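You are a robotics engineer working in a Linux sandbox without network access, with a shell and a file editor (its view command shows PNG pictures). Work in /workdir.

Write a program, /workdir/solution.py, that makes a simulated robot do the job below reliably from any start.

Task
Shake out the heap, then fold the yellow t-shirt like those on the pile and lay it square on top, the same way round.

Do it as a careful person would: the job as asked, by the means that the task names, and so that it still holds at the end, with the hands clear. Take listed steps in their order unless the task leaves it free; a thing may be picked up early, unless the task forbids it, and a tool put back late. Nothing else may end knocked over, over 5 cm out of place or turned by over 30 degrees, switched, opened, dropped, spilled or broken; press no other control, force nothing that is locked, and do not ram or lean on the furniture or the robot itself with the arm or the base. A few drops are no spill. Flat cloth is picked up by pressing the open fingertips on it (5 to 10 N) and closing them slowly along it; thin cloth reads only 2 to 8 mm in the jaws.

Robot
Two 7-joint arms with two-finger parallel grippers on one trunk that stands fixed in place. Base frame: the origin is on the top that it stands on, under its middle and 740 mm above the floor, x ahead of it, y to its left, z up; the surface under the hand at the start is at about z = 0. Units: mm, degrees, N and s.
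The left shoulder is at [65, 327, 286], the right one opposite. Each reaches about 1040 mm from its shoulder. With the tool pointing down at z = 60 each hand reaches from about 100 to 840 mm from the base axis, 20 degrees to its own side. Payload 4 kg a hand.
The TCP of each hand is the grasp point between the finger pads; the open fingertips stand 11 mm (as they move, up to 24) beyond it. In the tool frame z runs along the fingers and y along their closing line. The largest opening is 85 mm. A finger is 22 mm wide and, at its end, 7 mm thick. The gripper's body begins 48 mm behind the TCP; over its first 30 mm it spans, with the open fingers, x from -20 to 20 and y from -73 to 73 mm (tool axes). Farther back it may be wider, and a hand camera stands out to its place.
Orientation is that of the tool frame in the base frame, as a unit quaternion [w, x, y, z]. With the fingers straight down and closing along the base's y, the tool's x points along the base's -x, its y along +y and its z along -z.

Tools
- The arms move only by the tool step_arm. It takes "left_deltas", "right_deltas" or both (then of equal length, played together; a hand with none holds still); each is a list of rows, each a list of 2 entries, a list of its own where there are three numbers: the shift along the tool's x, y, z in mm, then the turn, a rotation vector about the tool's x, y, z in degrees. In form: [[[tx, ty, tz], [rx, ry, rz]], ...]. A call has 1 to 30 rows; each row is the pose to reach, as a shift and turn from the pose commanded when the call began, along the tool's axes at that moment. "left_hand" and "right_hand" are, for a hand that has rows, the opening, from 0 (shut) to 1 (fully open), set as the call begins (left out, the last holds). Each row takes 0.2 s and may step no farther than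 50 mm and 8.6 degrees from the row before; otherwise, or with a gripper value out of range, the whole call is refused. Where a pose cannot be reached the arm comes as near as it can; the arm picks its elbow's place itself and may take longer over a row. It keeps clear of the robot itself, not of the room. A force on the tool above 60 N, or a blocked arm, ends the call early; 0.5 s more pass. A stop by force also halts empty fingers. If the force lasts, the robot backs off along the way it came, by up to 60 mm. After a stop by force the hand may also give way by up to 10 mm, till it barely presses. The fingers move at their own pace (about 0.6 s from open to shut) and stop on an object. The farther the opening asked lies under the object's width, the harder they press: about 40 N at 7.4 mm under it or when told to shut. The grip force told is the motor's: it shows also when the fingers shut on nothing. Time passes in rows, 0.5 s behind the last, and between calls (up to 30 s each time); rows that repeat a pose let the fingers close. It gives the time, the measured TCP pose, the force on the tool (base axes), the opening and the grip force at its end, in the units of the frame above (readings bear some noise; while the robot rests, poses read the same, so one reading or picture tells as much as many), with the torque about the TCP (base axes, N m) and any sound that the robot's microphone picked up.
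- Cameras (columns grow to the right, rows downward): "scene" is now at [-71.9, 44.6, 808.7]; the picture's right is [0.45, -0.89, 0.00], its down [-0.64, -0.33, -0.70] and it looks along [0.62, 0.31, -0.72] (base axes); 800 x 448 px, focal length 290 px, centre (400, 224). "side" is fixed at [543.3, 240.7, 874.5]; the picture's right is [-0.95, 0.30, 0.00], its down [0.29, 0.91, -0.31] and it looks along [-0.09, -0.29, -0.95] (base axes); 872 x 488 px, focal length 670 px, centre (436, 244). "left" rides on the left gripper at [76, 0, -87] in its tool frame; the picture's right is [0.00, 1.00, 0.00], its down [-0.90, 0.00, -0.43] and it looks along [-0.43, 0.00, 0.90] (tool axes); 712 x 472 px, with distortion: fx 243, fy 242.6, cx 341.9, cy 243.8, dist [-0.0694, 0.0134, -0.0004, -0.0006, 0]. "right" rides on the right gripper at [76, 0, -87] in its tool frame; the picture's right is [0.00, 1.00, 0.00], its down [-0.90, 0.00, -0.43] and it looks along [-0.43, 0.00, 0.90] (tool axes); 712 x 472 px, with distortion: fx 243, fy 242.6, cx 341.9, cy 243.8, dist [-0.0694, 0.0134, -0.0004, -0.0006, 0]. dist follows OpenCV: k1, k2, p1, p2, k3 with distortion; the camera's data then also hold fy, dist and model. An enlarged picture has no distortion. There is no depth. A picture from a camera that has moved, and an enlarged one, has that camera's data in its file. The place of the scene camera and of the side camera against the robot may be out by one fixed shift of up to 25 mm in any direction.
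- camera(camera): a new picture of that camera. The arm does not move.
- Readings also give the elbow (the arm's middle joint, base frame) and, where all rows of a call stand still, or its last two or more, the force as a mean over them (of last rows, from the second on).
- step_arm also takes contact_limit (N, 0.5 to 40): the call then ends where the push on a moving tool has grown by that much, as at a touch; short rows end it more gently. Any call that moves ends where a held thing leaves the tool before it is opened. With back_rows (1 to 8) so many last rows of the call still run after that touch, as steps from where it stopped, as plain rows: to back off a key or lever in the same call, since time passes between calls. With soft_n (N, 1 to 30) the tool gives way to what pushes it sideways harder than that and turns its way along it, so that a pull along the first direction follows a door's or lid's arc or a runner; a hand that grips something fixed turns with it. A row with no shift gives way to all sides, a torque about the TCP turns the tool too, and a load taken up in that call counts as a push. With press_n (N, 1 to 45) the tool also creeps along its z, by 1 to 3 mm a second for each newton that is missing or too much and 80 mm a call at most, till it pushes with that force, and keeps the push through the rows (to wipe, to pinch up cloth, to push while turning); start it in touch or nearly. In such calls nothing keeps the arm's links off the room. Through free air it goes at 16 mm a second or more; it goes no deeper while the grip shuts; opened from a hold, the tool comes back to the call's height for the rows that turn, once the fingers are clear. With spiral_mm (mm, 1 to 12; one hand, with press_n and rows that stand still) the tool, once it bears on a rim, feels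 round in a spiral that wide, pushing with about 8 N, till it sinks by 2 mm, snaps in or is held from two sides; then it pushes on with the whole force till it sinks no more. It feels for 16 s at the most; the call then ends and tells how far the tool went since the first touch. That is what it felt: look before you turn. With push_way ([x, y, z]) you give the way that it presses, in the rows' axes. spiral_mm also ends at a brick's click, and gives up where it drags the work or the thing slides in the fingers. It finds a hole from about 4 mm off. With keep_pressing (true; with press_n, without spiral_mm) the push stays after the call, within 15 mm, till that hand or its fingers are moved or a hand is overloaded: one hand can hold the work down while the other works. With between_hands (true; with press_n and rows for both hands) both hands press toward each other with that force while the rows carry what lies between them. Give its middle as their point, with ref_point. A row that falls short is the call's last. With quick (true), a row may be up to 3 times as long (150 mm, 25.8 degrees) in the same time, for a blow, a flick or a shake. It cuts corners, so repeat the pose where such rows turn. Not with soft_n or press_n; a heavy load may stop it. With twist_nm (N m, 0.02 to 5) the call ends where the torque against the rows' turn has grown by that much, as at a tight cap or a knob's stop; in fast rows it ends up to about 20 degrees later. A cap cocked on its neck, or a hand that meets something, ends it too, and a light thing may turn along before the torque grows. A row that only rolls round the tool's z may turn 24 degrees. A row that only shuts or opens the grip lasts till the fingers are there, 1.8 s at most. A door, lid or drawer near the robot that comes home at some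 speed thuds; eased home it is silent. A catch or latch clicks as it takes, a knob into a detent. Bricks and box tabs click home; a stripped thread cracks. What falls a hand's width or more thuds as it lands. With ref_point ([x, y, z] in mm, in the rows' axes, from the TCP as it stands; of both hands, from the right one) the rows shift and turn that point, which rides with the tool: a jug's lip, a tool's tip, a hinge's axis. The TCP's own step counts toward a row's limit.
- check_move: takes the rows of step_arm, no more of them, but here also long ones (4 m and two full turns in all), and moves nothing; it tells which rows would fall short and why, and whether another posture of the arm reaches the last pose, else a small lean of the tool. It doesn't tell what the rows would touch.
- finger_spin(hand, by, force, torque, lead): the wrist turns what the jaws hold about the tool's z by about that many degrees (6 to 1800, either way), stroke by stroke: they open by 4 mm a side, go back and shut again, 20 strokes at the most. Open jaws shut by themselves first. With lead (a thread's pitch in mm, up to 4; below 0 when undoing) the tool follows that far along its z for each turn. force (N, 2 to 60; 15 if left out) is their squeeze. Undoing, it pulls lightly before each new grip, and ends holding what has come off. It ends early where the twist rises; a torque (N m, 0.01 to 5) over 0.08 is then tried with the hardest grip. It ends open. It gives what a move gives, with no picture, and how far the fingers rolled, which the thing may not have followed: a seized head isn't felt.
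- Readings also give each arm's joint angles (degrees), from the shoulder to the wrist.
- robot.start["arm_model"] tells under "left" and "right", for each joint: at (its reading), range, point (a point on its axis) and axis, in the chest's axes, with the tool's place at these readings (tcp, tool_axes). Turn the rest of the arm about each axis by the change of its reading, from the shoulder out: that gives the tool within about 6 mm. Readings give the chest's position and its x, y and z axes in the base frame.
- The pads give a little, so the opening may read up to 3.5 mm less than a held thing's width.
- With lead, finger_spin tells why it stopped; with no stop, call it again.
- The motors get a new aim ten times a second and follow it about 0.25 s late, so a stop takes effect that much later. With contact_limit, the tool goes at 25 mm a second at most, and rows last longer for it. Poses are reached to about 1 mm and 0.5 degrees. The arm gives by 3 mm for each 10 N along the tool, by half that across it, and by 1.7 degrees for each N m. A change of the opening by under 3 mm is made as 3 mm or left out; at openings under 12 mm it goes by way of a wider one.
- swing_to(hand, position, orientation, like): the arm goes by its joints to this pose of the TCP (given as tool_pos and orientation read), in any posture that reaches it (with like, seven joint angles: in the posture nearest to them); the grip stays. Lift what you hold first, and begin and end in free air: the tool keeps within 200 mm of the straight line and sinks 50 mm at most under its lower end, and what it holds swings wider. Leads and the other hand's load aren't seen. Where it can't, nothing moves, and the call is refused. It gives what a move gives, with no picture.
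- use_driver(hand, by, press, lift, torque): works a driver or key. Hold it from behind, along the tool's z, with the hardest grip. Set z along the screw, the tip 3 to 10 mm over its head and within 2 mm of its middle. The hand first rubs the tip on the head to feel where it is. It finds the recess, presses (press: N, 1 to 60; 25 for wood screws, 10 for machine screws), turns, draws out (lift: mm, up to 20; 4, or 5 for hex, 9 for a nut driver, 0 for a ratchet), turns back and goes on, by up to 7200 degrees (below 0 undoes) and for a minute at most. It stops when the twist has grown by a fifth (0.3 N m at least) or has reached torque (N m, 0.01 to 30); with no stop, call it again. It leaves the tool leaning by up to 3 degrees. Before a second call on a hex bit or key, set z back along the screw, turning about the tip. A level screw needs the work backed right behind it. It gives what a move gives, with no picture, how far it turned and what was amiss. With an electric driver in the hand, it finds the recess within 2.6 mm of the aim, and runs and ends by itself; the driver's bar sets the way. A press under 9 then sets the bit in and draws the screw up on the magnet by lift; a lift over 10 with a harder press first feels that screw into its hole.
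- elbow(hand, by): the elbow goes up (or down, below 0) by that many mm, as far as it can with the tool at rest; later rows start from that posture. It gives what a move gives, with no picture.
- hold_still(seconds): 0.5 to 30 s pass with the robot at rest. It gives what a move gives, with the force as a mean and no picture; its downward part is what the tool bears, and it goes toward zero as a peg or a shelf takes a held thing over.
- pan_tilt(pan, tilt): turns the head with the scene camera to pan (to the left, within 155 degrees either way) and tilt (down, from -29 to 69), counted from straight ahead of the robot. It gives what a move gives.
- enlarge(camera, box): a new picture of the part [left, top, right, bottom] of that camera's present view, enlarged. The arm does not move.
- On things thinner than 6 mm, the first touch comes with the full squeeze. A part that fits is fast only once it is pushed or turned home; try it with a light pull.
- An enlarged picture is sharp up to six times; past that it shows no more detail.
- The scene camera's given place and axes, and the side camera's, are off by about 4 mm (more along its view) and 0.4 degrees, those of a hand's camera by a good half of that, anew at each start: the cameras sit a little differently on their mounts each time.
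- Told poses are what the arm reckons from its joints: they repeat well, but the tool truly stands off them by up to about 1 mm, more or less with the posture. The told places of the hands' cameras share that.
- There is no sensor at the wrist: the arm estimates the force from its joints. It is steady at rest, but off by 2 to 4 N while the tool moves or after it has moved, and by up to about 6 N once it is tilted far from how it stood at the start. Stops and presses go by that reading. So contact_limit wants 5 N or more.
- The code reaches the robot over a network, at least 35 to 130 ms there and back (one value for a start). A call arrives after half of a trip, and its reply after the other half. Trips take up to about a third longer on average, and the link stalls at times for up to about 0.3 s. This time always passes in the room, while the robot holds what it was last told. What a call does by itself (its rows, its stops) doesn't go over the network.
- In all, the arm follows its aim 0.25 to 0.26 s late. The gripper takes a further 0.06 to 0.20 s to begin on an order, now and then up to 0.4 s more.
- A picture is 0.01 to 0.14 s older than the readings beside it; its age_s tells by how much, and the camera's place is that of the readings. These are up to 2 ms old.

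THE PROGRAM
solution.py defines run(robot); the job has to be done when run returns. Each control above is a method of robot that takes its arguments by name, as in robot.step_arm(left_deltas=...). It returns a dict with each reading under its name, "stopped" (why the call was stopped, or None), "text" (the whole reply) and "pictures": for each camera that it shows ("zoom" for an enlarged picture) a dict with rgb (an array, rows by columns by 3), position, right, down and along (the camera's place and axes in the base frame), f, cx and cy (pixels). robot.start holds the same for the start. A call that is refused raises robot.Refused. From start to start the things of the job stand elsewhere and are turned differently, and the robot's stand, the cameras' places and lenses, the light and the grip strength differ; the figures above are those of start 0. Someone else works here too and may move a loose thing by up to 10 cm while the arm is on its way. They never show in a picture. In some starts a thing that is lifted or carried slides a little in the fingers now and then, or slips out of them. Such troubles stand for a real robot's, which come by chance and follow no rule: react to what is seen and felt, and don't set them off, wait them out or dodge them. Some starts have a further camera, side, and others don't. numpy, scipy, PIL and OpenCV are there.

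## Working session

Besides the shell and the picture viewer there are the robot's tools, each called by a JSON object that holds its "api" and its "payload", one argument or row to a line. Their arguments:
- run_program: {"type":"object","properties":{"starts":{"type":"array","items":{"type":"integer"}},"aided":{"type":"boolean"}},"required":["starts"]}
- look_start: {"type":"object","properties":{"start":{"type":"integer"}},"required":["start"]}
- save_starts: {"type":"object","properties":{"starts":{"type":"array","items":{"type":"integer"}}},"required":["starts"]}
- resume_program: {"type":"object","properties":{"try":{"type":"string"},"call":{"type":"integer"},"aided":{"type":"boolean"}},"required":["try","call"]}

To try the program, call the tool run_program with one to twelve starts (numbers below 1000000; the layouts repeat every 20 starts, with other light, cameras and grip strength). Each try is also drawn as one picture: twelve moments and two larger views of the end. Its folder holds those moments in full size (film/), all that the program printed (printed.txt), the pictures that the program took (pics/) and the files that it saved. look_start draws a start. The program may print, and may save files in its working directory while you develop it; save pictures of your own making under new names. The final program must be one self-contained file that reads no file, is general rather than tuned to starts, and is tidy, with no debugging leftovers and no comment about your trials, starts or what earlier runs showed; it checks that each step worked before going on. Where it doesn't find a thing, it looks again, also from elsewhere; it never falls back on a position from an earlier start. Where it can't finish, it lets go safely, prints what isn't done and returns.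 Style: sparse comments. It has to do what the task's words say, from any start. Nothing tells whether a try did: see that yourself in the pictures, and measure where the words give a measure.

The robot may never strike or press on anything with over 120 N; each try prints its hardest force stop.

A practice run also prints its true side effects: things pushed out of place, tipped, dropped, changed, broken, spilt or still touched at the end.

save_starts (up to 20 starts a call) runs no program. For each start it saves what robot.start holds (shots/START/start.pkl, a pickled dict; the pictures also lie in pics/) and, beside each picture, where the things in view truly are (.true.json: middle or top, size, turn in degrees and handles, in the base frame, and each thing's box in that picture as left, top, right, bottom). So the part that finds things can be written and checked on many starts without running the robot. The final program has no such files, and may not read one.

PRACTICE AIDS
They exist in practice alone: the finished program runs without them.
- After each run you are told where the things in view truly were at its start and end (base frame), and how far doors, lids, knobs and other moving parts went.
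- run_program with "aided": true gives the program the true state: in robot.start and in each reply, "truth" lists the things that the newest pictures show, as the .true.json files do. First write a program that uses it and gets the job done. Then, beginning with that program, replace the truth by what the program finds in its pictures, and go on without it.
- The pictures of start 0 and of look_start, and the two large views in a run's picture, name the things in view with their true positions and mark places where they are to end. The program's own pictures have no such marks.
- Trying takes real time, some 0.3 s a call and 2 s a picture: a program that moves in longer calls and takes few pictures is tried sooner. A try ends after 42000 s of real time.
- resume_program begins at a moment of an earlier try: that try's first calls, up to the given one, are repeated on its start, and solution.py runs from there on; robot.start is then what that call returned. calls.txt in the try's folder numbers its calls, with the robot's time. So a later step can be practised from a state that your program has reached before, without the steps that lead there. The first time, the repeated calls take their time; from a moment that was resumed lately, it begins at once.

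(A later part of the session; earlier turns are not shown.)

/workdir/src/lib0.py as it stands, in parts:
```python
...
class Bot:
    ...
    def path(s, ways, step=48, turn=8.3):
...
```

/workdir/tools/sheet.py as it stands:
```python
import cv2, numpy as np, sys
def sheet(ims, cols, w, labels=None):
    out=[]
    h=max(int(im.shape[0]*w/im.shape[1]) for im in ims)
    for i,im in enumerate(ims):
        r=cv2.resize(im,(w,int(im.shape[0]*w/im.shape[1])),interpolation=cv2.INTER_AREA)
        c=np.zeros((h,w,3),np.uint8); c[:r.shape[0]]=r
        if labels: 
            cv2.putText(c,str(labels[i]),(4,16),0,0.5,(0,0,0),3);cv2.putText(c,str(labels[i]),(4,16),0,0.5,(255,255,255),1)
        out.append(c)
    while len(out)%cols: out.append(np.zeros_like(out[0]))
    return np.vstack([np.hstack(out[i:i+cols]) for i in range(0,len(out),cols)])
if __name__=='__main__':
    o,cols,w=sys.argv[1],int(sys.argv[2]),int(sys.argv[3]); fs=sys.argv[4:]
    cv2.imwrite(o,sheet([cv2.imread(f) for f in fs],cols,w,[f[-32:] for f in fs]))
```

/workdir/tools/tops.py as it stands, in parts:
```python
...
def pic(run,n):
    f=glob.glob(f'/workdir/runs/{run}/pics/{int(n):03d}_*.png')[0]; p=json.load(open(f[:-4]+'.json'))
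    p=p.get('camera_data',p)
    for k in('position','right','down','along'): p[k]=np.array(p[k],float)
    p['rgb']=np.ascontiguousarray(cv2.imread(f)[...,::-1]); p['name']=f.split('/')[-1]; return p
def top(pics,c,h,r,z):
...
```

{"api": "run_program", "payload": {
  "starts": [200,201,202,203,204,206,207,208,209,212,215,217],
  "aided": true
}}

```text
start 200: the program ran to its end; ended at 215 s after 124 calls; force stops 0; side effects: none; picture: runs/016_start200/film.png
truly, at the start (base frame, mm): yellow t-shirt middle [623.0, 85.0, 35.0], its own corners (two of the hem, then the upper outer ends) [[676.0, 146.0, 2.0], [643.0, 75.0, 1.0], [535.0, 133.0, 1.0], [718.0, 88.0, 3.0]], the middle of its top edge [525.0, 44.0, 2.0], 18% lying open; folded yellow t-shirt middle [329.0, 371.0, 31.0], turned 59.0 degrees; folded yellow t-shirt middle [322.0, 368.0, 10.0], turned 57.0 degrees
truly, at the end (base frame, mm): yellow t-shirt middle [332.0, 351.0, 55.0], its own corners (two of the hem, then the upper outer ends) [[204.0, 383.0, 43.0], [258.0, 404.0, 43.0], [300.0, 311.0, 42.0], [322.0, 376.0, 58.0]], the middle of its top edge [244.0, 435.0, 51.0], 27% lying open; folded yellow t-shirt middle [329.0, 371.0, 31.0], turned 59.0 degrees; folded yellow t-shirt middle [322.0, 368.0, 10.0], turned 57.0 degrees

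start 201: the program ran to its end; ended at 273 s after 156 calls; force stops 0; side effects: none; picture: runs/016_start201/film.png
truly, at the start (base frame, mm): yellow t-shirt middle [666.0, 207.0, 35.0], its own corners (two of the hem, then the upper outer ends) [[702.0, 279.0, 2.0], [688.0, 202.0, 1.0], [568.0, 231.0, 1.0], [757.0, 233.0, 3.0]], the middle of its top edge [581.0, 143.0, 2.0], 17% lying open; folded yellow t-shirt middle [354.0, 420.0, 31.0], turned 50.0 degrees; folded yellow t-shirt middle [348.0, 419.0, 10.0], turned 48.0 degrees
truly, at the end (base frame, mm): yellow t-shirt middle [381.0, 43.0, 8.0], its own corners (two of the hem, then the upper outer ends) [[614.0, 176.0, 2.0], [587.0, -115.0, -13.0], [311.0, -143.0, 20.0], [320.0, 279.0, 16.0]], the middle of its top edge [333.0, 13.0, 6.0], 69% lying open; folded yellow t-shirt middle [354.0, 420.0, 31.0], turned 50.0 degrees; folded yellow t-shirt middle [348.0, 419.0, 10.0], turned 48.0 degrees
Not done: the shirt is not folded and stacked

start 202: the program ran to its end; ended at 228 s after 125 calls; force stops 0; side effects: none; picture: runs/016_start202/film.png
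truly, at the start (base frame, mm): yellow t-shirt middle [638.0, 301.0, 35.0], its own corners (two of the hem, then the upper outer ends) [[707.0, 343.0, 2.0], [654.0, 284.0, 1.0], [568.0, 373.0, 1.0], [729.0, 275.0, 3.0]], the middle of its top edge [532.0, 291.0, 2.0], 17% lying open; folded yellow t-shirt middle [350.0, 575.0, 31.0], turned 35.0 degrees; folded yellow t-shirt middle [354.0, 580.0, 10.0], turned 33.0 degrees
truly, at the end (base frame, mm): yellow t-shirt middle [375.0, 582.0, 52.0], its own corners (two of the hem, then the upper outer ends) [[292.0, 648.0, 43.0], [321.0, 694.0, 43.0], [342.0, 571.0, 54.0], [402.0, 618.0, 43.0]], the middle of its top edge [279.0, 656.0, 51.0], 28% lying open; folded yellow t-shirt middle [363.0, 579.0, 31.0], turned 50.0 degrees; folded yellow t-shirt middle [357.0, 578.0, 10.0], turned 48.0 degrees

start 203: the program ran to its end; ended at 259 s after 154 calls; force stops 0; side effects: none; picture: runs/016_start203/film.png
truly, at the start (base frame, mm): yellow t-shirt middle [537.0, 203.0, 35.0], its own corners (two of the hem, then the upper outer ends) [[590.0, 264.0, 2.0], [558.0, 193.0, 1.0], [449.0, 251.0, 1.0], [632.0, 206.0, 3.0]], the middle of its top edge [439.0, 162.0, 2.0], 17% lying open; folded yellow t-shirt middle [267.0, 421.0, 31.0], turned 27.0 degrees; folded yellow t-shirt middle [267.0, 422.0, 10.0], turned 25.0 degrees
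truly, at the end (base frame, mm): yellow t-shirt middle [459.0, 199.0, 8.0], its own corners (two of the hem, then the upper outer ends) [[283.0, 11.0, 3.0], [571.0, 31.0, 9.0], [531.0, 416.0, 8.0], [618.0, 145.0, 8.0]], the middle of its top edge [498.0, 393.0, 2.0], 53% lying open; folded yellow t-shirt middle [267.0, 421.0, 31.0], turned 27.0 degrees; folded yellow t-shirt middle [267.0, 422.0, 10.0], turned 25.0 degrees
Not done: the shirt is not folded and stacked

start 204: the program ran to its end; ended at 278 s after 159 calls; force stops 0; side effects: none; picture: runs/016_start204/film.png
truly, at the start (base frame, mm): yellow t-shirt middle [469.0, -51.0, 35.0], its own corners (two of the hem, then the upper outer ends) [[503.0, 22.0, 2.0], [491.0, -56.0, 1.0], [371.0, -30.0, 1.0], [559.0, -22.0, 3.0]], the middle of its top edge [386.0, -118.0, 2.0], 18% lying open; folded yellow t-shirt middle [188.0, 134.0, 31.0], turned 18.0 degrees; folded yellow t-shirt middle [183.0, 131.0, 10.0], turned 16.0 degrees
truly, at the end (base frame, mm): yellow t-shirt middle [427.0, -131.0, 12.0], its own corners (two of the hem, then the upper outer ends) [[410.0, 84.0, 2.0], [417.0, 35.0, 2.0], [482.0, -222.0, 35.0], [558.0, -116.0, 1.0]], the middle of its top edge [427.0, -289.0, 5.0], 43% lying open
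Not done: the shirt is not folded and stacked

start 206: the program ran to its end; ended at 280 s after 155 calls; force stops 0; side effects: none; picture: runs/016_start206/film.png
truly, at the start (base frame, mm): yellow t-shirt middle [393.0, -457.0, 35.0], its own corners (two of the hem, then the upper outer ends) [[448.0, -517.0, 2.0], [380.0, -477.0, 1.0], [450.0, -375.0, 1.0], [385.0, -552.0, 3.0]], the middle of its top edge [363.0, -355.0, 2.0], 17% lying open; folded yellow t-shirt middle [583.0, -187.0, 31.0], turned -35.0 degrees; folded yellow t-shirt middle [580.0, -180.0, 10.0], turned -36.0 degrees
truly, at the end (base frame, mm): yellow t-shirt middle [354.0, 45.0, 4.0], its own corners (two of the hem, then the upper outer ends) [[644.0, -51.0, 14.0], [516.0, 249.0, -54.0], [191.0, 195.0, 1.0], [319.0, -234.0, 2.0]], the middle of its top edge [182.0, 0.0, 9.0], 91% lying open
Not done: the shirt is not folded and stacked

start 207: the program ran to its end; ended at 220 s after 124 calls; force stops 0; side effects: none; picture: runs/016_start207/film.png
truly, at the start (base frame, mm): yellow t-shirt middle [527.0, 269.0, 35.0], its own corners (two of the hem, then the upper outer ends) [[580.0, 330.0, 2.0], [548.0, 258.0, 1.0], [439.0, 315.0, 1.0], [622.0, 272.0, 3.0]], the middle of its top edge [430.0, 227.0, 2.0], 17% lying open; folded yellow t-shirt middle [282.0, 391.0, 31.0], turned 37.0 degrees; folded yellow t-shirt middle [286.0, 395.0, 10.0], turned 35.0 degrees
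truly, at the end (base frame, mm): yellow t-shirt middle [291.0, 384.0, 53.0], its own corners (two of the hem, then the upper outer ends) [[209.0, 479.0, 45.0], [278.0, 518.0, 53.0], [274.0, 399.0, 55.0], [329.0, 430.0, 43.0]], the middle of its top edge [208.0, 468.0, 57.0], 30% lying open; folded yellow t-shirt middle [277.0, 391.0, 31.0], turned 37.0 degrees; folded yellow t-shirt middle [285.0, 395.0, 10.0], turned 35.0 degrees

start 208: the program ran to its end; ended at 351 s after 196 calls; force stops 0; side effects: none; picture: runs/016_start208/film.png
truly, at the start (base frame, mm): yellow t-shirt middle [480.0, -55.0, 35.0], its own corners (two of the hem, then the upper outer ends) [[528.0, 10.0, 2.0], [502.0, -64.0, 1.0], [389.0, -15.0, 1.0], [575.0, -45.0, 3.0]], the middle of its top edge [386.0, -104.0, 2.0], 17% lying open; folded yellow t-shirt middle [214.0, 202.0, 31.0], turned 47.0 degrees; folded yellow t-shirt middle [211.0, 201.0, 10.0], turned 46.0 degrees
truly, at the end (base frame, mm): yellow t-shirt middle [459.0, -60.0, 5.0], its own corners (two of the hem, then the upper outer ends) [[313.0, -336.0, 2.0], [590.0, -148.0, 2.0], [409.0, 173.0, 10.0], [610.0, -160.0, -56.0]], the middle of its top edge [566.0, 83.0, 2.0], 55% lying open
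Not done: the shirt is not folded and stacked

start 209: the program ran to its end; ended at 271 s after 151 calls; force stops 0; side effects: none; picture: runs/016_start209/film.png
truly, at the start (base frame, mm): yellow t-shirt middle [518.0, 326.0, 35.0], its own corners (two of the hem, then the upper outer ends) [[581.0, 378.0, 2.0], [537.0, 313.0, 1.0], [440.0, 389.0, 1.0], [612.0, 314.0, 3.0]], the middle of its top edge [415.0, 303.0, 2.0], 17% lying open; folded yellow t-shirt middle [315.0, 524.0, 31.0], turned 40.0 degrees; folded yellow t-shirt middle [317.0, 527.0, 10.0], turned 39.0 degrees
truly, at the end (base frame, mm): yellow t-shirt middle [399.0, 21.0, -10.0], its own corners (two of the hem, then the upper outer ends) [[393.0, 287.0, 2.0], [132.0, 155.0, 2.0], [276.0, -179.0, 1.0], [631.0, 86.0, -84.0]], the middle of its top edge [442.0, -99.0, -107.0], 72% lying open; folded yellow t-shirt middle [315.0, 525.0, 31.0], turned 40.0 degrees; folded yellow t-shirt middle [317.0, 527.0, 10.0], turned 39.0 degrees
Not done: the shirt is not folded and stacked

start 212: the program ran to its end; ended at 285 s after 157 calls; force stops 0; side effects: none; picture: runs/016_start212/film.png
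truly, at the start (base frame, mm): yellow t-shirt middle [566.0, 164.0, 35.0], its own corners (two of the hem, then the upper outer ends) [[623.0, 221.0, 2.0], [586.0, 152.0, 1.0], [481.0, 217.0, 1.0], [661.0, 160.0, 3.0]], the middle of its top edge [465.0, 129.0, 2.0], 17% lying open; folded yellow t-shirt middle [331.0, 280.0, 31.0], turned 25.0 degrees; folded yellow t-shirt middle [329.0, 280.0, 10.0], turned 23.0 degrees
truly, at the end (base frame, mm): yellow t-shirt middle [366.0, -140.0, 9.0], its own corners (two of the hem, then the upper outer ends) [[166.0, 98.0, 2.0], [442.0, 20.0, 10.0], [417.0, -315.0, 4.0], [483.0, -1.0, 4.0]], the middle of its top edge [483.0, -279.0, 1.0], 45% lying open; folded yellow t-shirt middle [331.0, 280.0, 31.0], turned 25.0 degrees; folded yellow t-shirt middle [329.0, 280.0, 10.0], turned 23.0 degrees
Not done: the shirt is not folded and stacked

start 215: the program ran to its end; ended at 214 s after 125 calls; force stops 0; side effects: none; picture: runs/016_start215/film.png
truly, at the start (base frame, mm): yellow t-shirt middle [580.0, 90.0, 35.0], its own corners (two of the hem, then the upper outer ends) [[627.0, 156.0, 2.0], [602.0, 82.0, 1.0], [488.0, 129.0, 1.0], [674.0, 102.0, 3.0]], the middle of its top edge [486.0, 40.0, 2.0], 18% lying open; folded yellow t-shirt middle [308.0, 315.0, 31.0], turned 37.0 degrees; folded yellow t-shirt middle [312.0, 319.0, 10.0], turned 35.0 degrees
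truly, at the end (base frame, mm): yellow t-shirt middle [319.0, 303.0, 54.0], its own corners (two of the hem, then the upper outer ends) [[200.0, 346.0, 51.0], [258.0, 376.0, 43.0], [279.0, 300.0, 42.0], [332.0, 337.0, 63.0]], the middle of its top edge [220.0, 376.0, 48.0], 29% lying open; folded yellow t-shirt middle [321.0, 318.0, 31.0], turned 50.0 degrees; folded yellow t-shirt middle [314.0, 317.0, 10.0], turned 49.0 degrees

start 217: the program ran to its end; ended at 266 s after 153 calls; force stops 0; side effects: none; picture: runs/016_start217/film.png
truly, at the start (base frame, mm): yellow t-shirt middle [500.0, -57.0, 35.0], its own corners (two of the hem, then the upper outer ends) [[573.0, -24.0, 2.0], [514.0, -76.0, 1.0], [440.0, 23.0, 1.0], [587.0, -94.0, 3.0]], the middle of its top edge [393.0, -54.0, 2.0], 17% lying open; folded yellow t-shirt middle [234.0, 157.0, 31.0], turned 53.0 degrees; folded yellow t-shirt middle [226.0, 154.0, 10.0], turned 52.0 degrees
truly, at the end (base frame, mm): yellow t-shirt middle [387.0, -182.0, 4.0], its own corners (two of the hem, then the upper outer ends) [[404.0, 77.0, 2.0], [226.0, -4.0, 2.0], [497.0, -234.0, 1.0], [548.0, -228.0, -80.0]], the middle of its top edge [431.0, -369.0, -32.0], 47% lying open
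Not done: the shirt is not folded and stacked
```

```bash
cd /workdir && cp -r src old/src_016 && for i in 200 202 207 215; do echo == $i; grep -v '^  #' runs/016_start$i/log.txt | grep -v 'sight' | cut -c1-250; done
```

```text
== 200
   TRUE PILE [([329.0, 371.0], 59.0)]
pile [332. 365.] 149 [195. 220.] 40.0 table [656. 272. 576. 530.] 45.0
felt [332. 365.  41.] [0. 0. 2.]
plan tail right right 0.0 [170. -90.] 20
plan tail right left 0.0 [630. 120.] -155
plan ends right 0.3 [320. -70.] 5 1.0
span 530
   neck 15.8
   ink 332
shirt fit 0.86 [153.  19.] [-141.  421.] up True [200. 387.] [245. 361.] [135. 421.] [155.  21.]e [-141.  421.]right
   waist False [0.17, 0.19, 0.0, 0.0, 1.0, 0.7, 0.48]
   pairs 6.3[200. 387.][-141.  421.]1
span 457
   neck 5.6
   ink 1289
shirt fit 0.94 [195. 394.] [-243.  352.] up True [155.  21.] [155.  75.]
   waist True [0.0, 0.0, 0.7, 0.6, 0.0, 0.02, 1.0]
   halve 0.0 2.1 5.3
span 280
pile now [330. 367.] 147.7 [203. 227.] 28.0
   ink 1226
   halved [ 348. -103.] 66 length 235 mark 57.0 [0.0, 0.0, 0.0, 0.019, 0.029]
   stack 5.7 side 1 gap 29 [326. 120.   0.  66.  -2.  -5.] [254. -39.   0.  66.   2.   5.] | [326. 503. 239. 148.   7.  -4.] [467. 401. 239. 148.  10.  31.] | [218. 333.  61. 148. -10. -31.] [364. 237.  61. 148.  -7.   4.]
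stack [-14.  -4.] -1.2 [205. 229.] 64.0 mark [ 14. -48.] out 14
== 202
   TRUE PILE [([350.0, 575.0], 35.0)]
pile [352. 571.] 124 [202. 230.] 40 table [812. 422. 500. 380.] 45.0
felt [351. 571.  41.] [ 1.  1. -0.]
plan tail left right 0.0 [180. 100.] 25
plan tail right left 0.2 [360. 340.] -105
plan ends right 0.3 [300. 120.] -5 1.0
span 530
   neck 8.6
   ink 2198
shirt fit 0.94 [153.  19.] [-237.  370.] up True [200. 387.] [245. 361.] [-135.  421.] [155.  21.]e [-237.  370.]right
   waist False [0.01, 0.0, 0.44, 0.0, 0.42, 0.64, 0.15]
   pairs 2.1[200. 387.][-237.  370.]1
span 466
   TRUE PILE [([356.0, 577.0], 42.0)]
   neck 5.6
   ink 2460
shirt fit 0.96 [200. 387.] [-237.  370.] up True [155.  21.] [-155.   21.] [-155.   75.]
   waist True [0.0, 0.0, 0.38, 1.0, 0.0, 0.0, 1.0]
   halve 0.1 6.6 10.6
span 280
   TRUE PILE [([360.0, 577.0], 45.0)]
pile now [361. 579.] 134.7 [200. 225.] 40.0
   ink 2096
   halved [313. -18.] 66 length 244 mark 60.0 [0.0, 0.0, 0.0, 0.001, 0.019]
   stack 16.7 side -1 gap 78 [493. 115.   0.  66.  -2.  -5.] [ 423.  -45.    0. -114.    2.    5.] | [230. 552. 239. 135.   6.  -6.] [347. 422. 239. -45.  12.  23.] | [375. 695.  61. 135.   6.  -6.] [494. 568.  61. -45.  20.  59.]
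   TRUE PILE [([363.0, 579.0], 50.0)]
stack [13. -0.] 6.5 [211. 235.] 64.0 mark [ -7. -45.] out 9
== 207
   TRUE PILE [([282.0, 391.0], 37.0)]
pile [286. 381.] 124 [192. 224.] 32.0 table [706. 364. 536. 430.] 45.0
felt [285. 381.  42.] [ 1. -1. -0.]
plan tail right right 0.0 [ 140. -150.] 40
plan tail right left 0.1 [610. 150.] -150
plan ends right 1.6 [350. 170.] -30 1.0
span 466
   TRUE PILE [([277.0, 391.0], 37.0)]
   neck -0.2
   ink 1317
shirt fit 0.94 [129.  19.] [-21. 451.] up True [-200.  387.] [-155.   21.] [-245.  361.] [-155.   75.] [-135.  421.] [155.  21.]e [-21. 451.]right
   waist False [0.0, 0.0, 0.0, 0.18, 0.0, 0.06, 0.53]
   pairs 13.4[-155.   21.][-200.  387.]1 18.1[-155.   75.][-200.  387.]1 20.0[-155.   75.][-245.  361.]1 24.3[-155.   21.][-245.  361.]1
span 369
   neck -0.8
   ink 2413
shirt fit 0.97 [-155.   21.] [-200.  387.] up True [200. 387.] [245. 361.] [155.  75.] [135. 421.]
   waist True [0.0, 0.0, 1.0, 0.22, 0.0, 0.14, 0.79]
   halve 2.0 15.4 13.5
span 280
pile now [281. 386.] 125.9 [200. 227.] 32.0
   ink 1944
   halved [236. -22.] 29 length 243 mark 53.0 [0.0, 0.0, 0.0, 0.0, 0.014]
   stack 16.7 side -1 gap 29 [460. -26.   0.  29.  -4.  -2.] [ 308. -111.    0.   29.    4.    2.] | [148. 379. 240. 126.   5.  -6.] [250. 238. 240. 126.  -5.   6.] | [314. 499.  62. 126.   5.  -6.] [415. 357.  62. 126.   3.  12.]
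stack [ 5. -1.] 0.2 [209. 240.] 58.0 mark [-16. -57.] out 5
== 215
   TRUE PILE [([308.0, 315.0], 37.0)]
pile [310. 308.] 125 [199. 223.] 36.0 table [656. 268. 576. 530.] 45.0
felt [309. 307.  41.] [-0.  0.  0.]
plan tail right right 0.0 [ 160. -180.] 30
plan tail right left 0.0 [630. 120.] -155
plan ends right 0.6 [ 290. -120.] 10 1.0
span 530
   neck 7.4
   ink 206
shirt fit 0.93 [129.  19.] [-213.  382.] up True [200. 387.] [245. 361.] [135. 421.] [155.  21.]e [-213.  382.]right
   waist False [0.0, 0.0, 1.0, 0.0, 0.0, 1.0, 0.24]
   pairs 2.5[200. 387.][-213.  382.]1
span 463
   TRUE PILE [([310.0, 316.0], 39.0)]
   neck 4.4
   ink 1562
shirt fit 0.95 [200. 387.] [-213.  382.] up True [155.  21.] [-155.   21.] [-155.   75.] [245. 361.]e
   waist True [0.0, 0.0, 0.38, 1.0, 0.0, 0.0, 1.0]
   halve 0.1 8.5 8.8
   TRUE PILE [([321.0, 318.0], 50.0)]
span 280
pile now [323. 315.] 139.9 [201. 226.] 36.0
   ink 1211
   halved [ 258. -102.] 29 length 249 mark 64.0 [0.0, 0.0, 0.0, 0.0, 0.017]
   stack 5.0 side 1 gap 29 [375.  89.   0.  29.  -4.  -2.] [222.   6.   0.  29.   4.   2.] | [342. 446. 239. 140.   6.  -5.] [470. 329. 239. 140.   7.  21.] | [212. 293.  61. 140. -16. -32.] [343. 178.  61. 140.  -6.   5.]
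stack [-12.  -4.] -0.3 [210. 240.] 58.0 mark [  1. -39.] out 11
```

```bash
cd /workdir && cat tools/looks.py tools/crop.py tools/tops.py; ls runs/016_start200 runs/016_start200/pics | head -70 | tr '\n' ' '
```

```text
"looks.py out [r= h= cols=] start...: top view of every look after a lay"
import sys,glob,re,numpy as np,cv2; sys.path[:0]=['/workdir','/workdir/tools']
import solution as S; from tops import pic,top; from sheet import sheet
def index(run):
    L=open(f'/workdir/runs/{run}/log.txt').read().split('\n')
    P=sorted(f.split('/')[-1][:3] for f in glob.glob(f'/workdir/runs/{run}/pics/*.png') if '/000_' not in f)
    cams=[i for i,l in enumerate(L) if re.match(r'  #\d+ (camera|enlarge)',l)]
    return L,dict(zip(cams,P))
if __name__=='__main__':
    o=dict(r=1.9,h=400,cols=4,key='look/view'); ims=[]; lab=[]
    for a in sys.argv[2:]:
        if '=' in a: k,v=a.split('='); o[k]=v; continue
        L,P=index(a); n=0
        for i,l in enumerate(L):
            if o['key'] in l:
                ns=[]; j=i+1
                while j<len(L) and (j in P or 'TRUE' in L[j]):
                    if j in P: ns.append(P[j])
                    j+=1
                m=next(filter(None,(re.search(r'sight \d+ \[\s*(\S+)\s+(\S+)\]',x) for x in L[j:j+8])),None)
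                if not m or not ns or 'not where' in ' '.join(L[j:j+2]): continue
                ims.append(top([pic(a,n) for n in ns],[float(m[1]),float(m[2])],float(o['h']),float(o['r']),4)); lab.append(a[9:]+' '+l.split()[1]+' '+','.join(ns))
    cv2.imwrite(sys.argv[1],sheet(ims,int(o['cols']),ims[0].shape[1],lab))
"crop.py out run x,y,z half cols n1 n2 ...: crops round a place"
import sys,cv2,numpy as np; sys.path[:0]=['/workdir','/workdir/tools']
import solution as S; from tops import pic; from sheet import sheet
out,run,c,half,cols,*ns=sys.argv[1:]; c=np.array(c.split(','),float); ims=[]
for n in ns:
    if '_start' in n: run=n; continue
    p=pic(run,n); u,v=S.project(p,c); r=float(half)*p['f']/((c-p['position'])@p['along']); k=200/r
    ims.append(cv2.warpAffine(p['rgb'][...,::-1],np.array([[k,0,200-k*u],[0,k,170-k*v]]),(400,340),flags=cv2.INTER_CUBIC))
cv2.imwrite(out,sheet(ims,int(cols),400,[n for n in ns if '_start' not in n]))
"tops.py out run n1,n2 n3,n4 ... : merged top views (x up, y left). options c=x,y h=half r=res z= cols="
import sys,glob,json,numpy as np,cv2; sys.path[:0]=['/workdir','/workdir/tools']
import solution as S
from sheet import sheet
def pic(run,n):
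    f=glob.glob(f'/workdir/runs/{run}/pics/{int(n):03d}_*.png')[0]; p=json.load(open(f[:-4]+'.json'))
    p=p.get('camera_data',p)
    for k in('position','right','down','along'): p[k]=np.array(p[k],float)
    p['rgb']=np.ascontiguousarray(cv2.imread(f)[...,::-1]); p['name']=f.split('/')[-1]; return p
def top(pics,c,h,r,z):
    g=S.Grid(c,h,r); best=np.full(g.xy.shape[:2],np.inf); im=np.zeros(g.xy.shape[:2]+(3,),np.uint8)
    for p in pics:
        rgb,seen=S.look_down(p,g,z); a=S.norm(g.xy-p['position'][:2]); t=seen&(a<best); best[t]=a[t]; im[t]=rgb[t]
    im=np.ascontiguousarray(im[::-1,::-1].transpose(1,0,2)[...,::-1])
    for k in range(-1000,1200,100):
        for j in range(-1000,1200,100):
            cv2.circle(im,(int((c[1]+h-j)/r),int((c[0]+h-k)/r)),1,(255,0,0),-1)
    return im
def pairs(run):
    L=sorted(f.split('/')[-1] for f in glob.glob(f'/workdir/runs/{run}/pics/*.png')); out=[]
    for a,b in zip(L,L[1:]):
        if 'left' in a and 'right' in b and int(b[:3])==int(a[:3])+1 and pic(run,a[:3])['position'][2]>300: out.append((a[:3],b[:3]))
    return out
if __name__=='__main__':
    o=dict(c='420,30',h=380,r=1.3,z=4,cols=3); ims=[]; lab=[]
    for a in sys.argv[2:]:
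        if '=' in a: k,v=a.split('='); o[k]=v; continue
        if '_start' in a: run=a; continue
        for ns in (pairs(run)[2:] if a=='all' else [pairs(run)[int(a)]] if a[0]=='-' else [a.split(',')]):
            ims.append(top([pic(run,n) for n in ns],[float(v) for v in o['c'].split(',')],float(o['h']),float(o['r']),float(o['z']))); lab.append(run[4:]+' '+','.join(ns))
    cv2.imwrite(sys.argv[1],sheet(ims,int(o['cols']),ims[0].shape[1],lab))
runs/016_start200: calls.txt film film.png log.txt pics printed.txt sight01.png sight02.png sight03.png sight04.png sight05.png solution.py  runs/016_start200/pics: 000_left.json 000_left.png 000_right.json 000_right.png 000_scene.json 000_scene.png 000_side.json 000_side.png 006_scene.json 006_scene.png 008_left.json 008_left.png 009_right.json 009_right.png 011_left.json 011_left.png 012_right.json 012_right.png 019_right.json 019_right.png 026_side.json 026_side.png 028_side.json 028_side.png 032_side.json 032_side.png 033_right.json 033_right.png 042_side.json 042_side.png 044_side.json 044_side.png 047_side.json 047_side.png 048_left.json 048_left.png 061_side.json 061_side.png 065_side.json 065_side.png 068_side.json 068_side.png 073_left.json 073_left.png 075_left.json 075_left.png 087_side.json 087_side.png 090_side.json 090_side.png 093_side.json 093_side.png 098_left.json 098_left.png 099_right.json 
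```

```bash
cd /workdir && for i in 201 203 204 206 208 209 212 217; do echo == $i; grep -v '^  #' runs/016_start$i/log.txt | grep -v 'sight\|felt\|^pile \[' | tr '\n' '|' | sed 's/|   neck/ N/g; s/|   ink/ I/g; s/|span/ span/g; s/|   waist/ W/g; s/  */ /g; s/\. / /g; s/\.\]/]/g' | tr '|' '\n' | cut -c1-300; done
```

```text
== 201
 TRUE PILE [([354.0, 420.0], 50.0)]
plan tail right right 0.0 [ 140 -160] 35
plan tail right left 0.0 [630 120] -155
plan ends right 0.5 [330 0] 0 1.0 span 448 N -0.1 I 1233
shirt fit 0.95 [ 9 19] [ 3 448] up True [ 3 448]right W False [0.01, 0.0, 0.0, 1.0, 0.54, 0.0, 0.6]
 pairs
plan tail right left 0.0 [630 120] -155
plan ends left 1.7 [600 160] 180 -1.0 span 454 N 0.0 I 326
shirt fit 0.82 [33 19] [-21 451] up True [-155 21] [245 361] [-155 75] [33 19]left W False [0.17, 0.22, 0.0, 0.0, 1.0, 0.08, 0.02]
 pairs
plan tail left right 0.4 [ 340 -290] 95
 gap -11.096594545024075 {'left': array([295., 222., 254., -85., 0., 0]), 'right': array([ 285., -167., 280., 36., 10., 7])} {'right': array([332., 87., 140., 95., -0., 0])} ['shake_out', 'take_tail', 'pinch']
LOST the arms would meet
plan tail left right 0.7 [ 340 -130] 55
 gap -2.3802841788254554 {'left': array([ 635., 291., 254., -125., 0., 0]), 'right': array([390., -38., 280., 42., 9., 8])} {'right': array([549., 160., 140., 55., 0., 0])} ['shake_out', 'take_tail', 'pinch']
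LOST the arms would meet
plan tail left right 0.4 [210 0] 25
plan ends right 3.7 [340 10] 15 1.0 span 459 N 11.2 I 1307
shirt fit 0.95 [219 379] [-159 163] up False [155 21] [245 361]e [-159 163]right
 pairs 13.3[155 21][-159 163]1 18.9[245 361][155 21]1 span 394 N 15.2 I 11
== 203
 TRUE PILE [([267.0, 421.0], 27.0)]
plan tail right right 0.0 [430 170] -135
plan tail right left 0.2 [550 220] -140
plan ends right 1.9 [390 190] -10 1.0 span 483 N 9.9 I 1678
shirt fit 0.96 [240 346] [-213 382] up True [155 75] [245 361]e [-213 382]right W True [0.0, 0.0, 1.0, 0.28, 0.0, 0.0, 0.06]
 pairs 17.2[245 361][-213 382]1 span 491 N 7.8 I 1673
shirt fit 0.96 [245 361] [-213 382] up True [155 21] [155 75] [245 361]e W True [0.0, 0.0, 1.0, 0.94, 0.0, 0.0, 0.02]
 pairs 58.9[245 361][155 75]1 63.5[245 361][155 21]1
LOST the cloth could not be pinched
plan tail left right 0.1 [290 240] -95
plan tail right left 0.6 [580 200] -145
plan ends right 2.4 [390 190] -10 1.0 span 495 N 16.0 I 18
== 204
 TRUE PILE [([188.0, 134.0], 18.0)]
plan tail right right 0.0 [ 220 -250] 40
plan tail right left 0.3 [510 160] -115
plan ends right 1.2 [350 -70] -5 1.0 span 530 N 8.8 I 641
shirt fit 0.88 [153 19] [-165 409] up True [200 387] [245 361] [135 421] [155 21]e [-165 409]right W False [0.12, 0.06, 0.32, 0.0, 0.58, 0.3, 0.72]
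 pairs 9.5[200 387][-165 409]1 12.3[245 361][-165 409]1 26.9[155 21][200 387]1 span 323 N 3.9 I 1788
shirt fit 0.92 [200 387] [-165 409] up True [-155 21] [-155 75] W True [0.04, 0.03, 0.0, 1.0, 0.74, 0.0, 0.71]
 halve 2.5 35.6 27.5 span 280
pile now [190 133] 105.9 [203 228] 32.0 I 1739
 halved [ 380 -140] 39 length 244 mark 57.0 [0.0, 0.0, 0.0, 0.061, 0.047] N 13.7 I 1739
 pairs
plan tail right right 0.1 [ 410 -340] 130
plan tail right left 0.7 [550 140] -120
plan ends right 4.4 [ 350 -100] 5 1.0 span 496 N 6.8 I 453
== 206
 TRUE PILE [([583.0, -187.0], -35.0)]
plan tail right right 0.0 [ 140 -160] 45
plan tail right left 0.0 [290 70] -90
plan ends right 0.9 [250 160] -15 1.0 span 484 N 0.0 I 107
shirt fit 0.91 [57 19] [-21 451] up False [-200 387] [-245 361] [-155 75] [-21 451]right
 pairs 32.7[-155 75][-200 387]1 33.7[-155 75][-245 361]1 span 315 N 0.2 I 5
shirt fit 0.95 [-155 75] [-200 387] up False [155 21] [155 75] [-155 21]e
 pairs 18.8[-155 21][155 21]1 30.7[-155 21][155 75]1 span 322
 TRUE PILE [([583.0, -188.0], -35.0)] N 8.2 I 1620
shirt fit 0.94 [-155 21] [155 21] up True [200 387] [-200 387] [-245 361] [155 75] [135 421] [-135 421] [155 21]e W True [0.02, 0.01, 0.16, 0.36, 0.02, 0.0, 0.8]
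 pairs 3.5[-200 387][200 387]1 span 400 N 11.4 I 1662
shirt fit 0.96 [-200 387] [200 387] up True [155 21] [155 75] [-155 75] [-245 361]e [245 361]e W True [0.0, 0.0, 0.58, 1.0, 0.0, 0.0, 0.13]
 pairs 17.2[-155 75][155 21]1 20.3[-155 75][155 75]1 35.5[155 21][245 361]1 span 315
 TRUE PILE [([581.0, -198.0], -37.0)] N 18.6 I 1687
shirt fit 0.91 [-155 75] [155 21] up True [200 387] [135 421] [-135 421] [155 21]e W True [0.04, 0.0, 0.46, 0.0, 0.0, 0.0, 0.97]
 pairs 12.6[-135 421][200 387]1 33.2[155 21][200 387]1 span 337 N 11.3 I 1730
== 208
 TRUE PILE [([214.0, 202.0], 47.0)]
plan tail right right 0.0 [ 210 -240] 40
plan tail right left 0.3 [510 160] -115
plan ends right 2.7 [360 -70] -5 1.0 span 530 N 1.1 I 1401
shirt fit 0.94 [153 19] [-237 370] up True [155 21]e [-237 370]right W False [0.0, 0.0, 1.0, 0.0, 0.0, 0.96, 0.0]
 pairs
plan tail right left 1.1 [610 70] -155
plan ends left 4.7 [370 10] 0 1.0 span 530 N 18.9 I 1719
shirt fit 0.97 [159 85] [-237 370] up True [-135 421] [159 85]left [-245 361]e W False [0.0, 0.0, 0.14, 0.0, 0.5, 0.56, 0.97]
 pairs
plan tail left right 6.0 [ 300 -360] 70
plan ends right 3.8 [360 -70] -5 1.0 span 513 N 11.5 I 3
shirt fit 0.93 [159 85] [-237 370] up False [200 387] [-135 421] [155 21]e [-237 370]right
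 pairs 6.2[200 387][-237 370]1 span 461 N 12.7 I 18
shirt fit 0.94 [200 387] [-237 370] up True [155 75] W True [0.0, 0.0, 0.82, 0.72, 0.0, 0.0, 0.82]
 halve 0.1 7.6 8.6 span 280
pile now [218 203] 136.5 [202 231] 28.0 I 3 N 1.8 I 2
 pairs
plan tail left right 4.6 [ 300 -360] 70
plan ends right 4.4 [360 -60] -10 1.0 span 530 N 1.4 I 7
== 209
 TRUE PILE [([315.0, 524.0], 40.0)]
 TRUE PILE [([315.0, 525.0], 40.0)]
plan tail right right 0.0 [ 160 -110] 60
plan tail right left 0.2 [360 340] -105
plan ends right 1.3 [300 150] -25 1.0 span 469 N 3.4 I 0
shirt fit 0.91 [129 19] [-165 409] up False [135 421] [155 21]e [-165 409]right
 pairs 22.5[135 421][-165 409]1 span 267 N 3.0 I 314
shirt fit 0.82 [135 421] [-165 409] up True [155 21] [155 75] W True [0.15, 0.13, 1.0, 0.0, 0.0, 0.04, 0.71]
 pairs
plan tail left right 0.0 [230 -30] 45
plan ends right 1.9 [310 70] 0 1.0
LOST the cloth slipped out
plan tail right left 1.4 [360 340] -105
plan ends left 5.5 [560 200] 180 -1.0 span 530 N 14.8 I 612
shirt fit 0.94 [153 19] [-141 421] up True [200 387] [245 361] [135 421] [153 19]left W False [0.0, 0.0, 0.0, 0.0, 0.96, 0.0, 0.68]
 pairs 11.6[153 19][200 387]1 14.6[153 19][245 361]1 span 416 N -1.4 I 388
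== 212
 TRUE PILE [([331.0, 280.0], 25.0)]
plan tail right right 0.0 [ 170 -190] 30
plan tail right left 0.1 [640 110] -155
plan ends right 0.7 [ 260 -140] 15 1.0 span 501 N 9.2 I 690
shirt fit 0.93 [159 37] [-69 448] up True [-155 21] [-155 75] [155 21]e [-69 448]right W False [0.0, 0.0, 0.0, 0.76, 1.0, 0.18, 0.87]
 pairs 17.2[155 21][-155 75]1 18.6[155 21][-155 21]1 span 323 N 7.4 I 1518
shirt fit 0.86 [155 21] [-155 75] up True [135 421] [155 21]e W True [0.08, 0.03, 0.38, 0.0, 0.26, 0.54, 0.74]
 pairs
plan tail left right 0.1 [ 550 -130] 160
plan tail right left 0.4 [300 190] -90
plan ends right 1.0 [ 260 -140] 15 1.0 span 483 N 10.7 I 0
shirt fit 0.87 [159 61] [-141 421] up True [155 21]e [-141 421]right W False [0.09, 0.1, 0.0, 0.0, 1.0, 1.0, 0.92]
 pairs
plan tail right left 0.2 [600 150] -125
plan ends left 2.1 [ 290 -130] 25 1.0 span 501 N 18.1 I 6
== 217
 TRUE PILE [([234.0, 157.0], 53.0)]
plan tail right right 0.1 [ 220 -260] 40
plan tail right left 0.4 [550 140] -120
plan ends right 4.1 [ 210 -260] 0 1.0 span 450 N -3.6 I 685
shirt fit 0.92 [ 9 19] [-21 451] up True [-21 451]right W False [0.01, 0.0, 0.94, 0.0, 0.0, 0.88, 0.18]
 pairs
plan tail right left 1.2 [660 60] -140
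plan ends left 10.1 [380 0] 0 1.0 span 452 N -1.6 I 817
shirt fit 0.97 [33 19] [ 3 448] up True [33 19]left W False [0.0, 0.0, 0.0, 0.72, 0.0, 0.0, 0.43]
 pairs
plan tail left right 7.0 [ 290 -350] 65
LOST a hand did not get there
plan tail left right 6.0 [ 270 -350] 55
 gap -2.405690287025479 {'left': array([ 278., -279., 592., -113., 15., -40]), 'right': array([ 432., -503., 330., -25., 0., 0])} {'left': array([ 270., -350., 620., -125., 0., 0])} ['work', 'shake_out', 'take_tail']
LOST the arms would meet
plan tail left right 6.2 [ 310 -350] 70
plan ends right 6.6 [370 -30] -15 1.0 span 447 N -1.2 I 1003
shirt fit 0.94 [ 9 19] [ 27 454] up True [ 27 454]right W False [0.01, 0.0, 0.0, 0.7, 0.0, 0.0, 0.14]
 pairs
plan tail right left 1.1 [550 140] -120
plan ends left 13.5 [ 320 -190] 30 1.0 span 451 N 0.0 I 1019
```

```bash
cd /workdir && python - <<'EOF'
import sys,glob,cv2,numpy as np; sys.path[:0]=['/workdir','/workdir/tools']
from tops import pic,top; from sheet import sheet
ims=[];lab=[]
for i,c in ((200,(329,371)),(202,(363,579)),(207,(277,391)),(215,(321,318))):
    run=f'016_start{i}'; P=sorted(glob.glob(f'runs/{run}/pics/*.png'))[-2:]
    for f in P:
        n=f.split('/')[-1][:3]; ims.append(top([pic(run,n)],c,190,.85,58)); lab.append(f'{i} {n}')
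cv2.imwrite('v/a.png',sheet(ims,4,ims[0].shape[1],lab))
EOF
```

```text
(no output)
```

View /workdir/v/a.png

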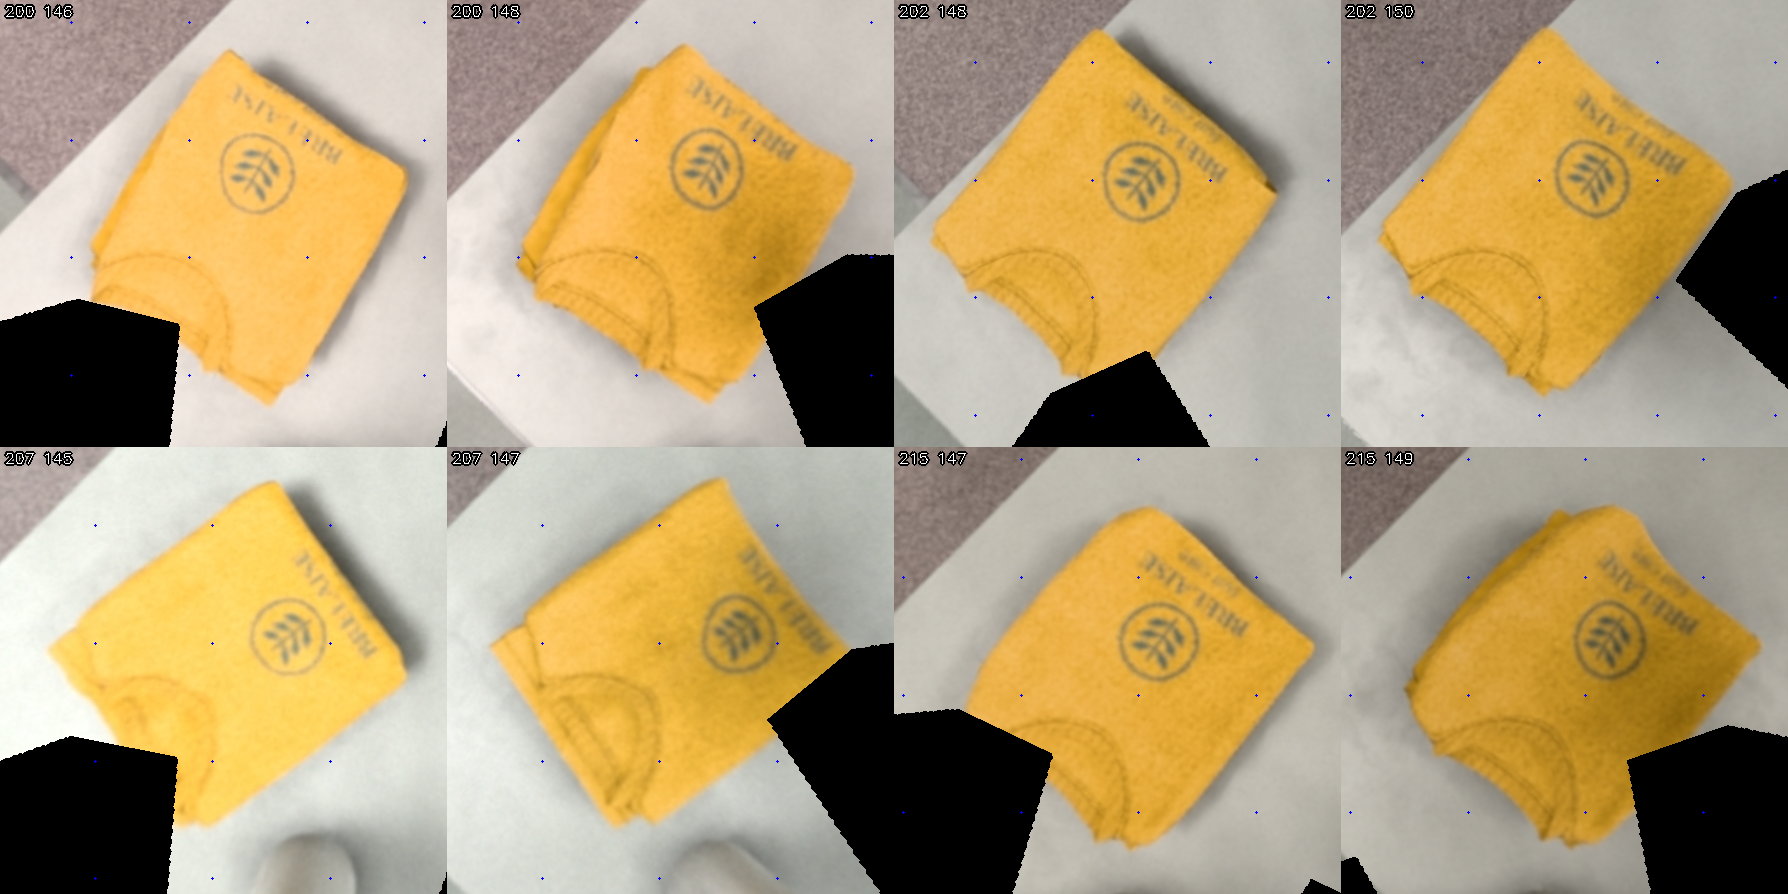

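```bash
cd /workdir && python tools/looks.py v/a.png r=2.3 h=380 cols=6 016_start200 016_start202 016_start207 016_start215 016_start201 016_start203 016_start204 && python tools/looks.py v/b.png r=2.3 h=380 cols=6 016_start206 016_start208 016_start209 016_start212 016_start217
```

```text
(no output)
```

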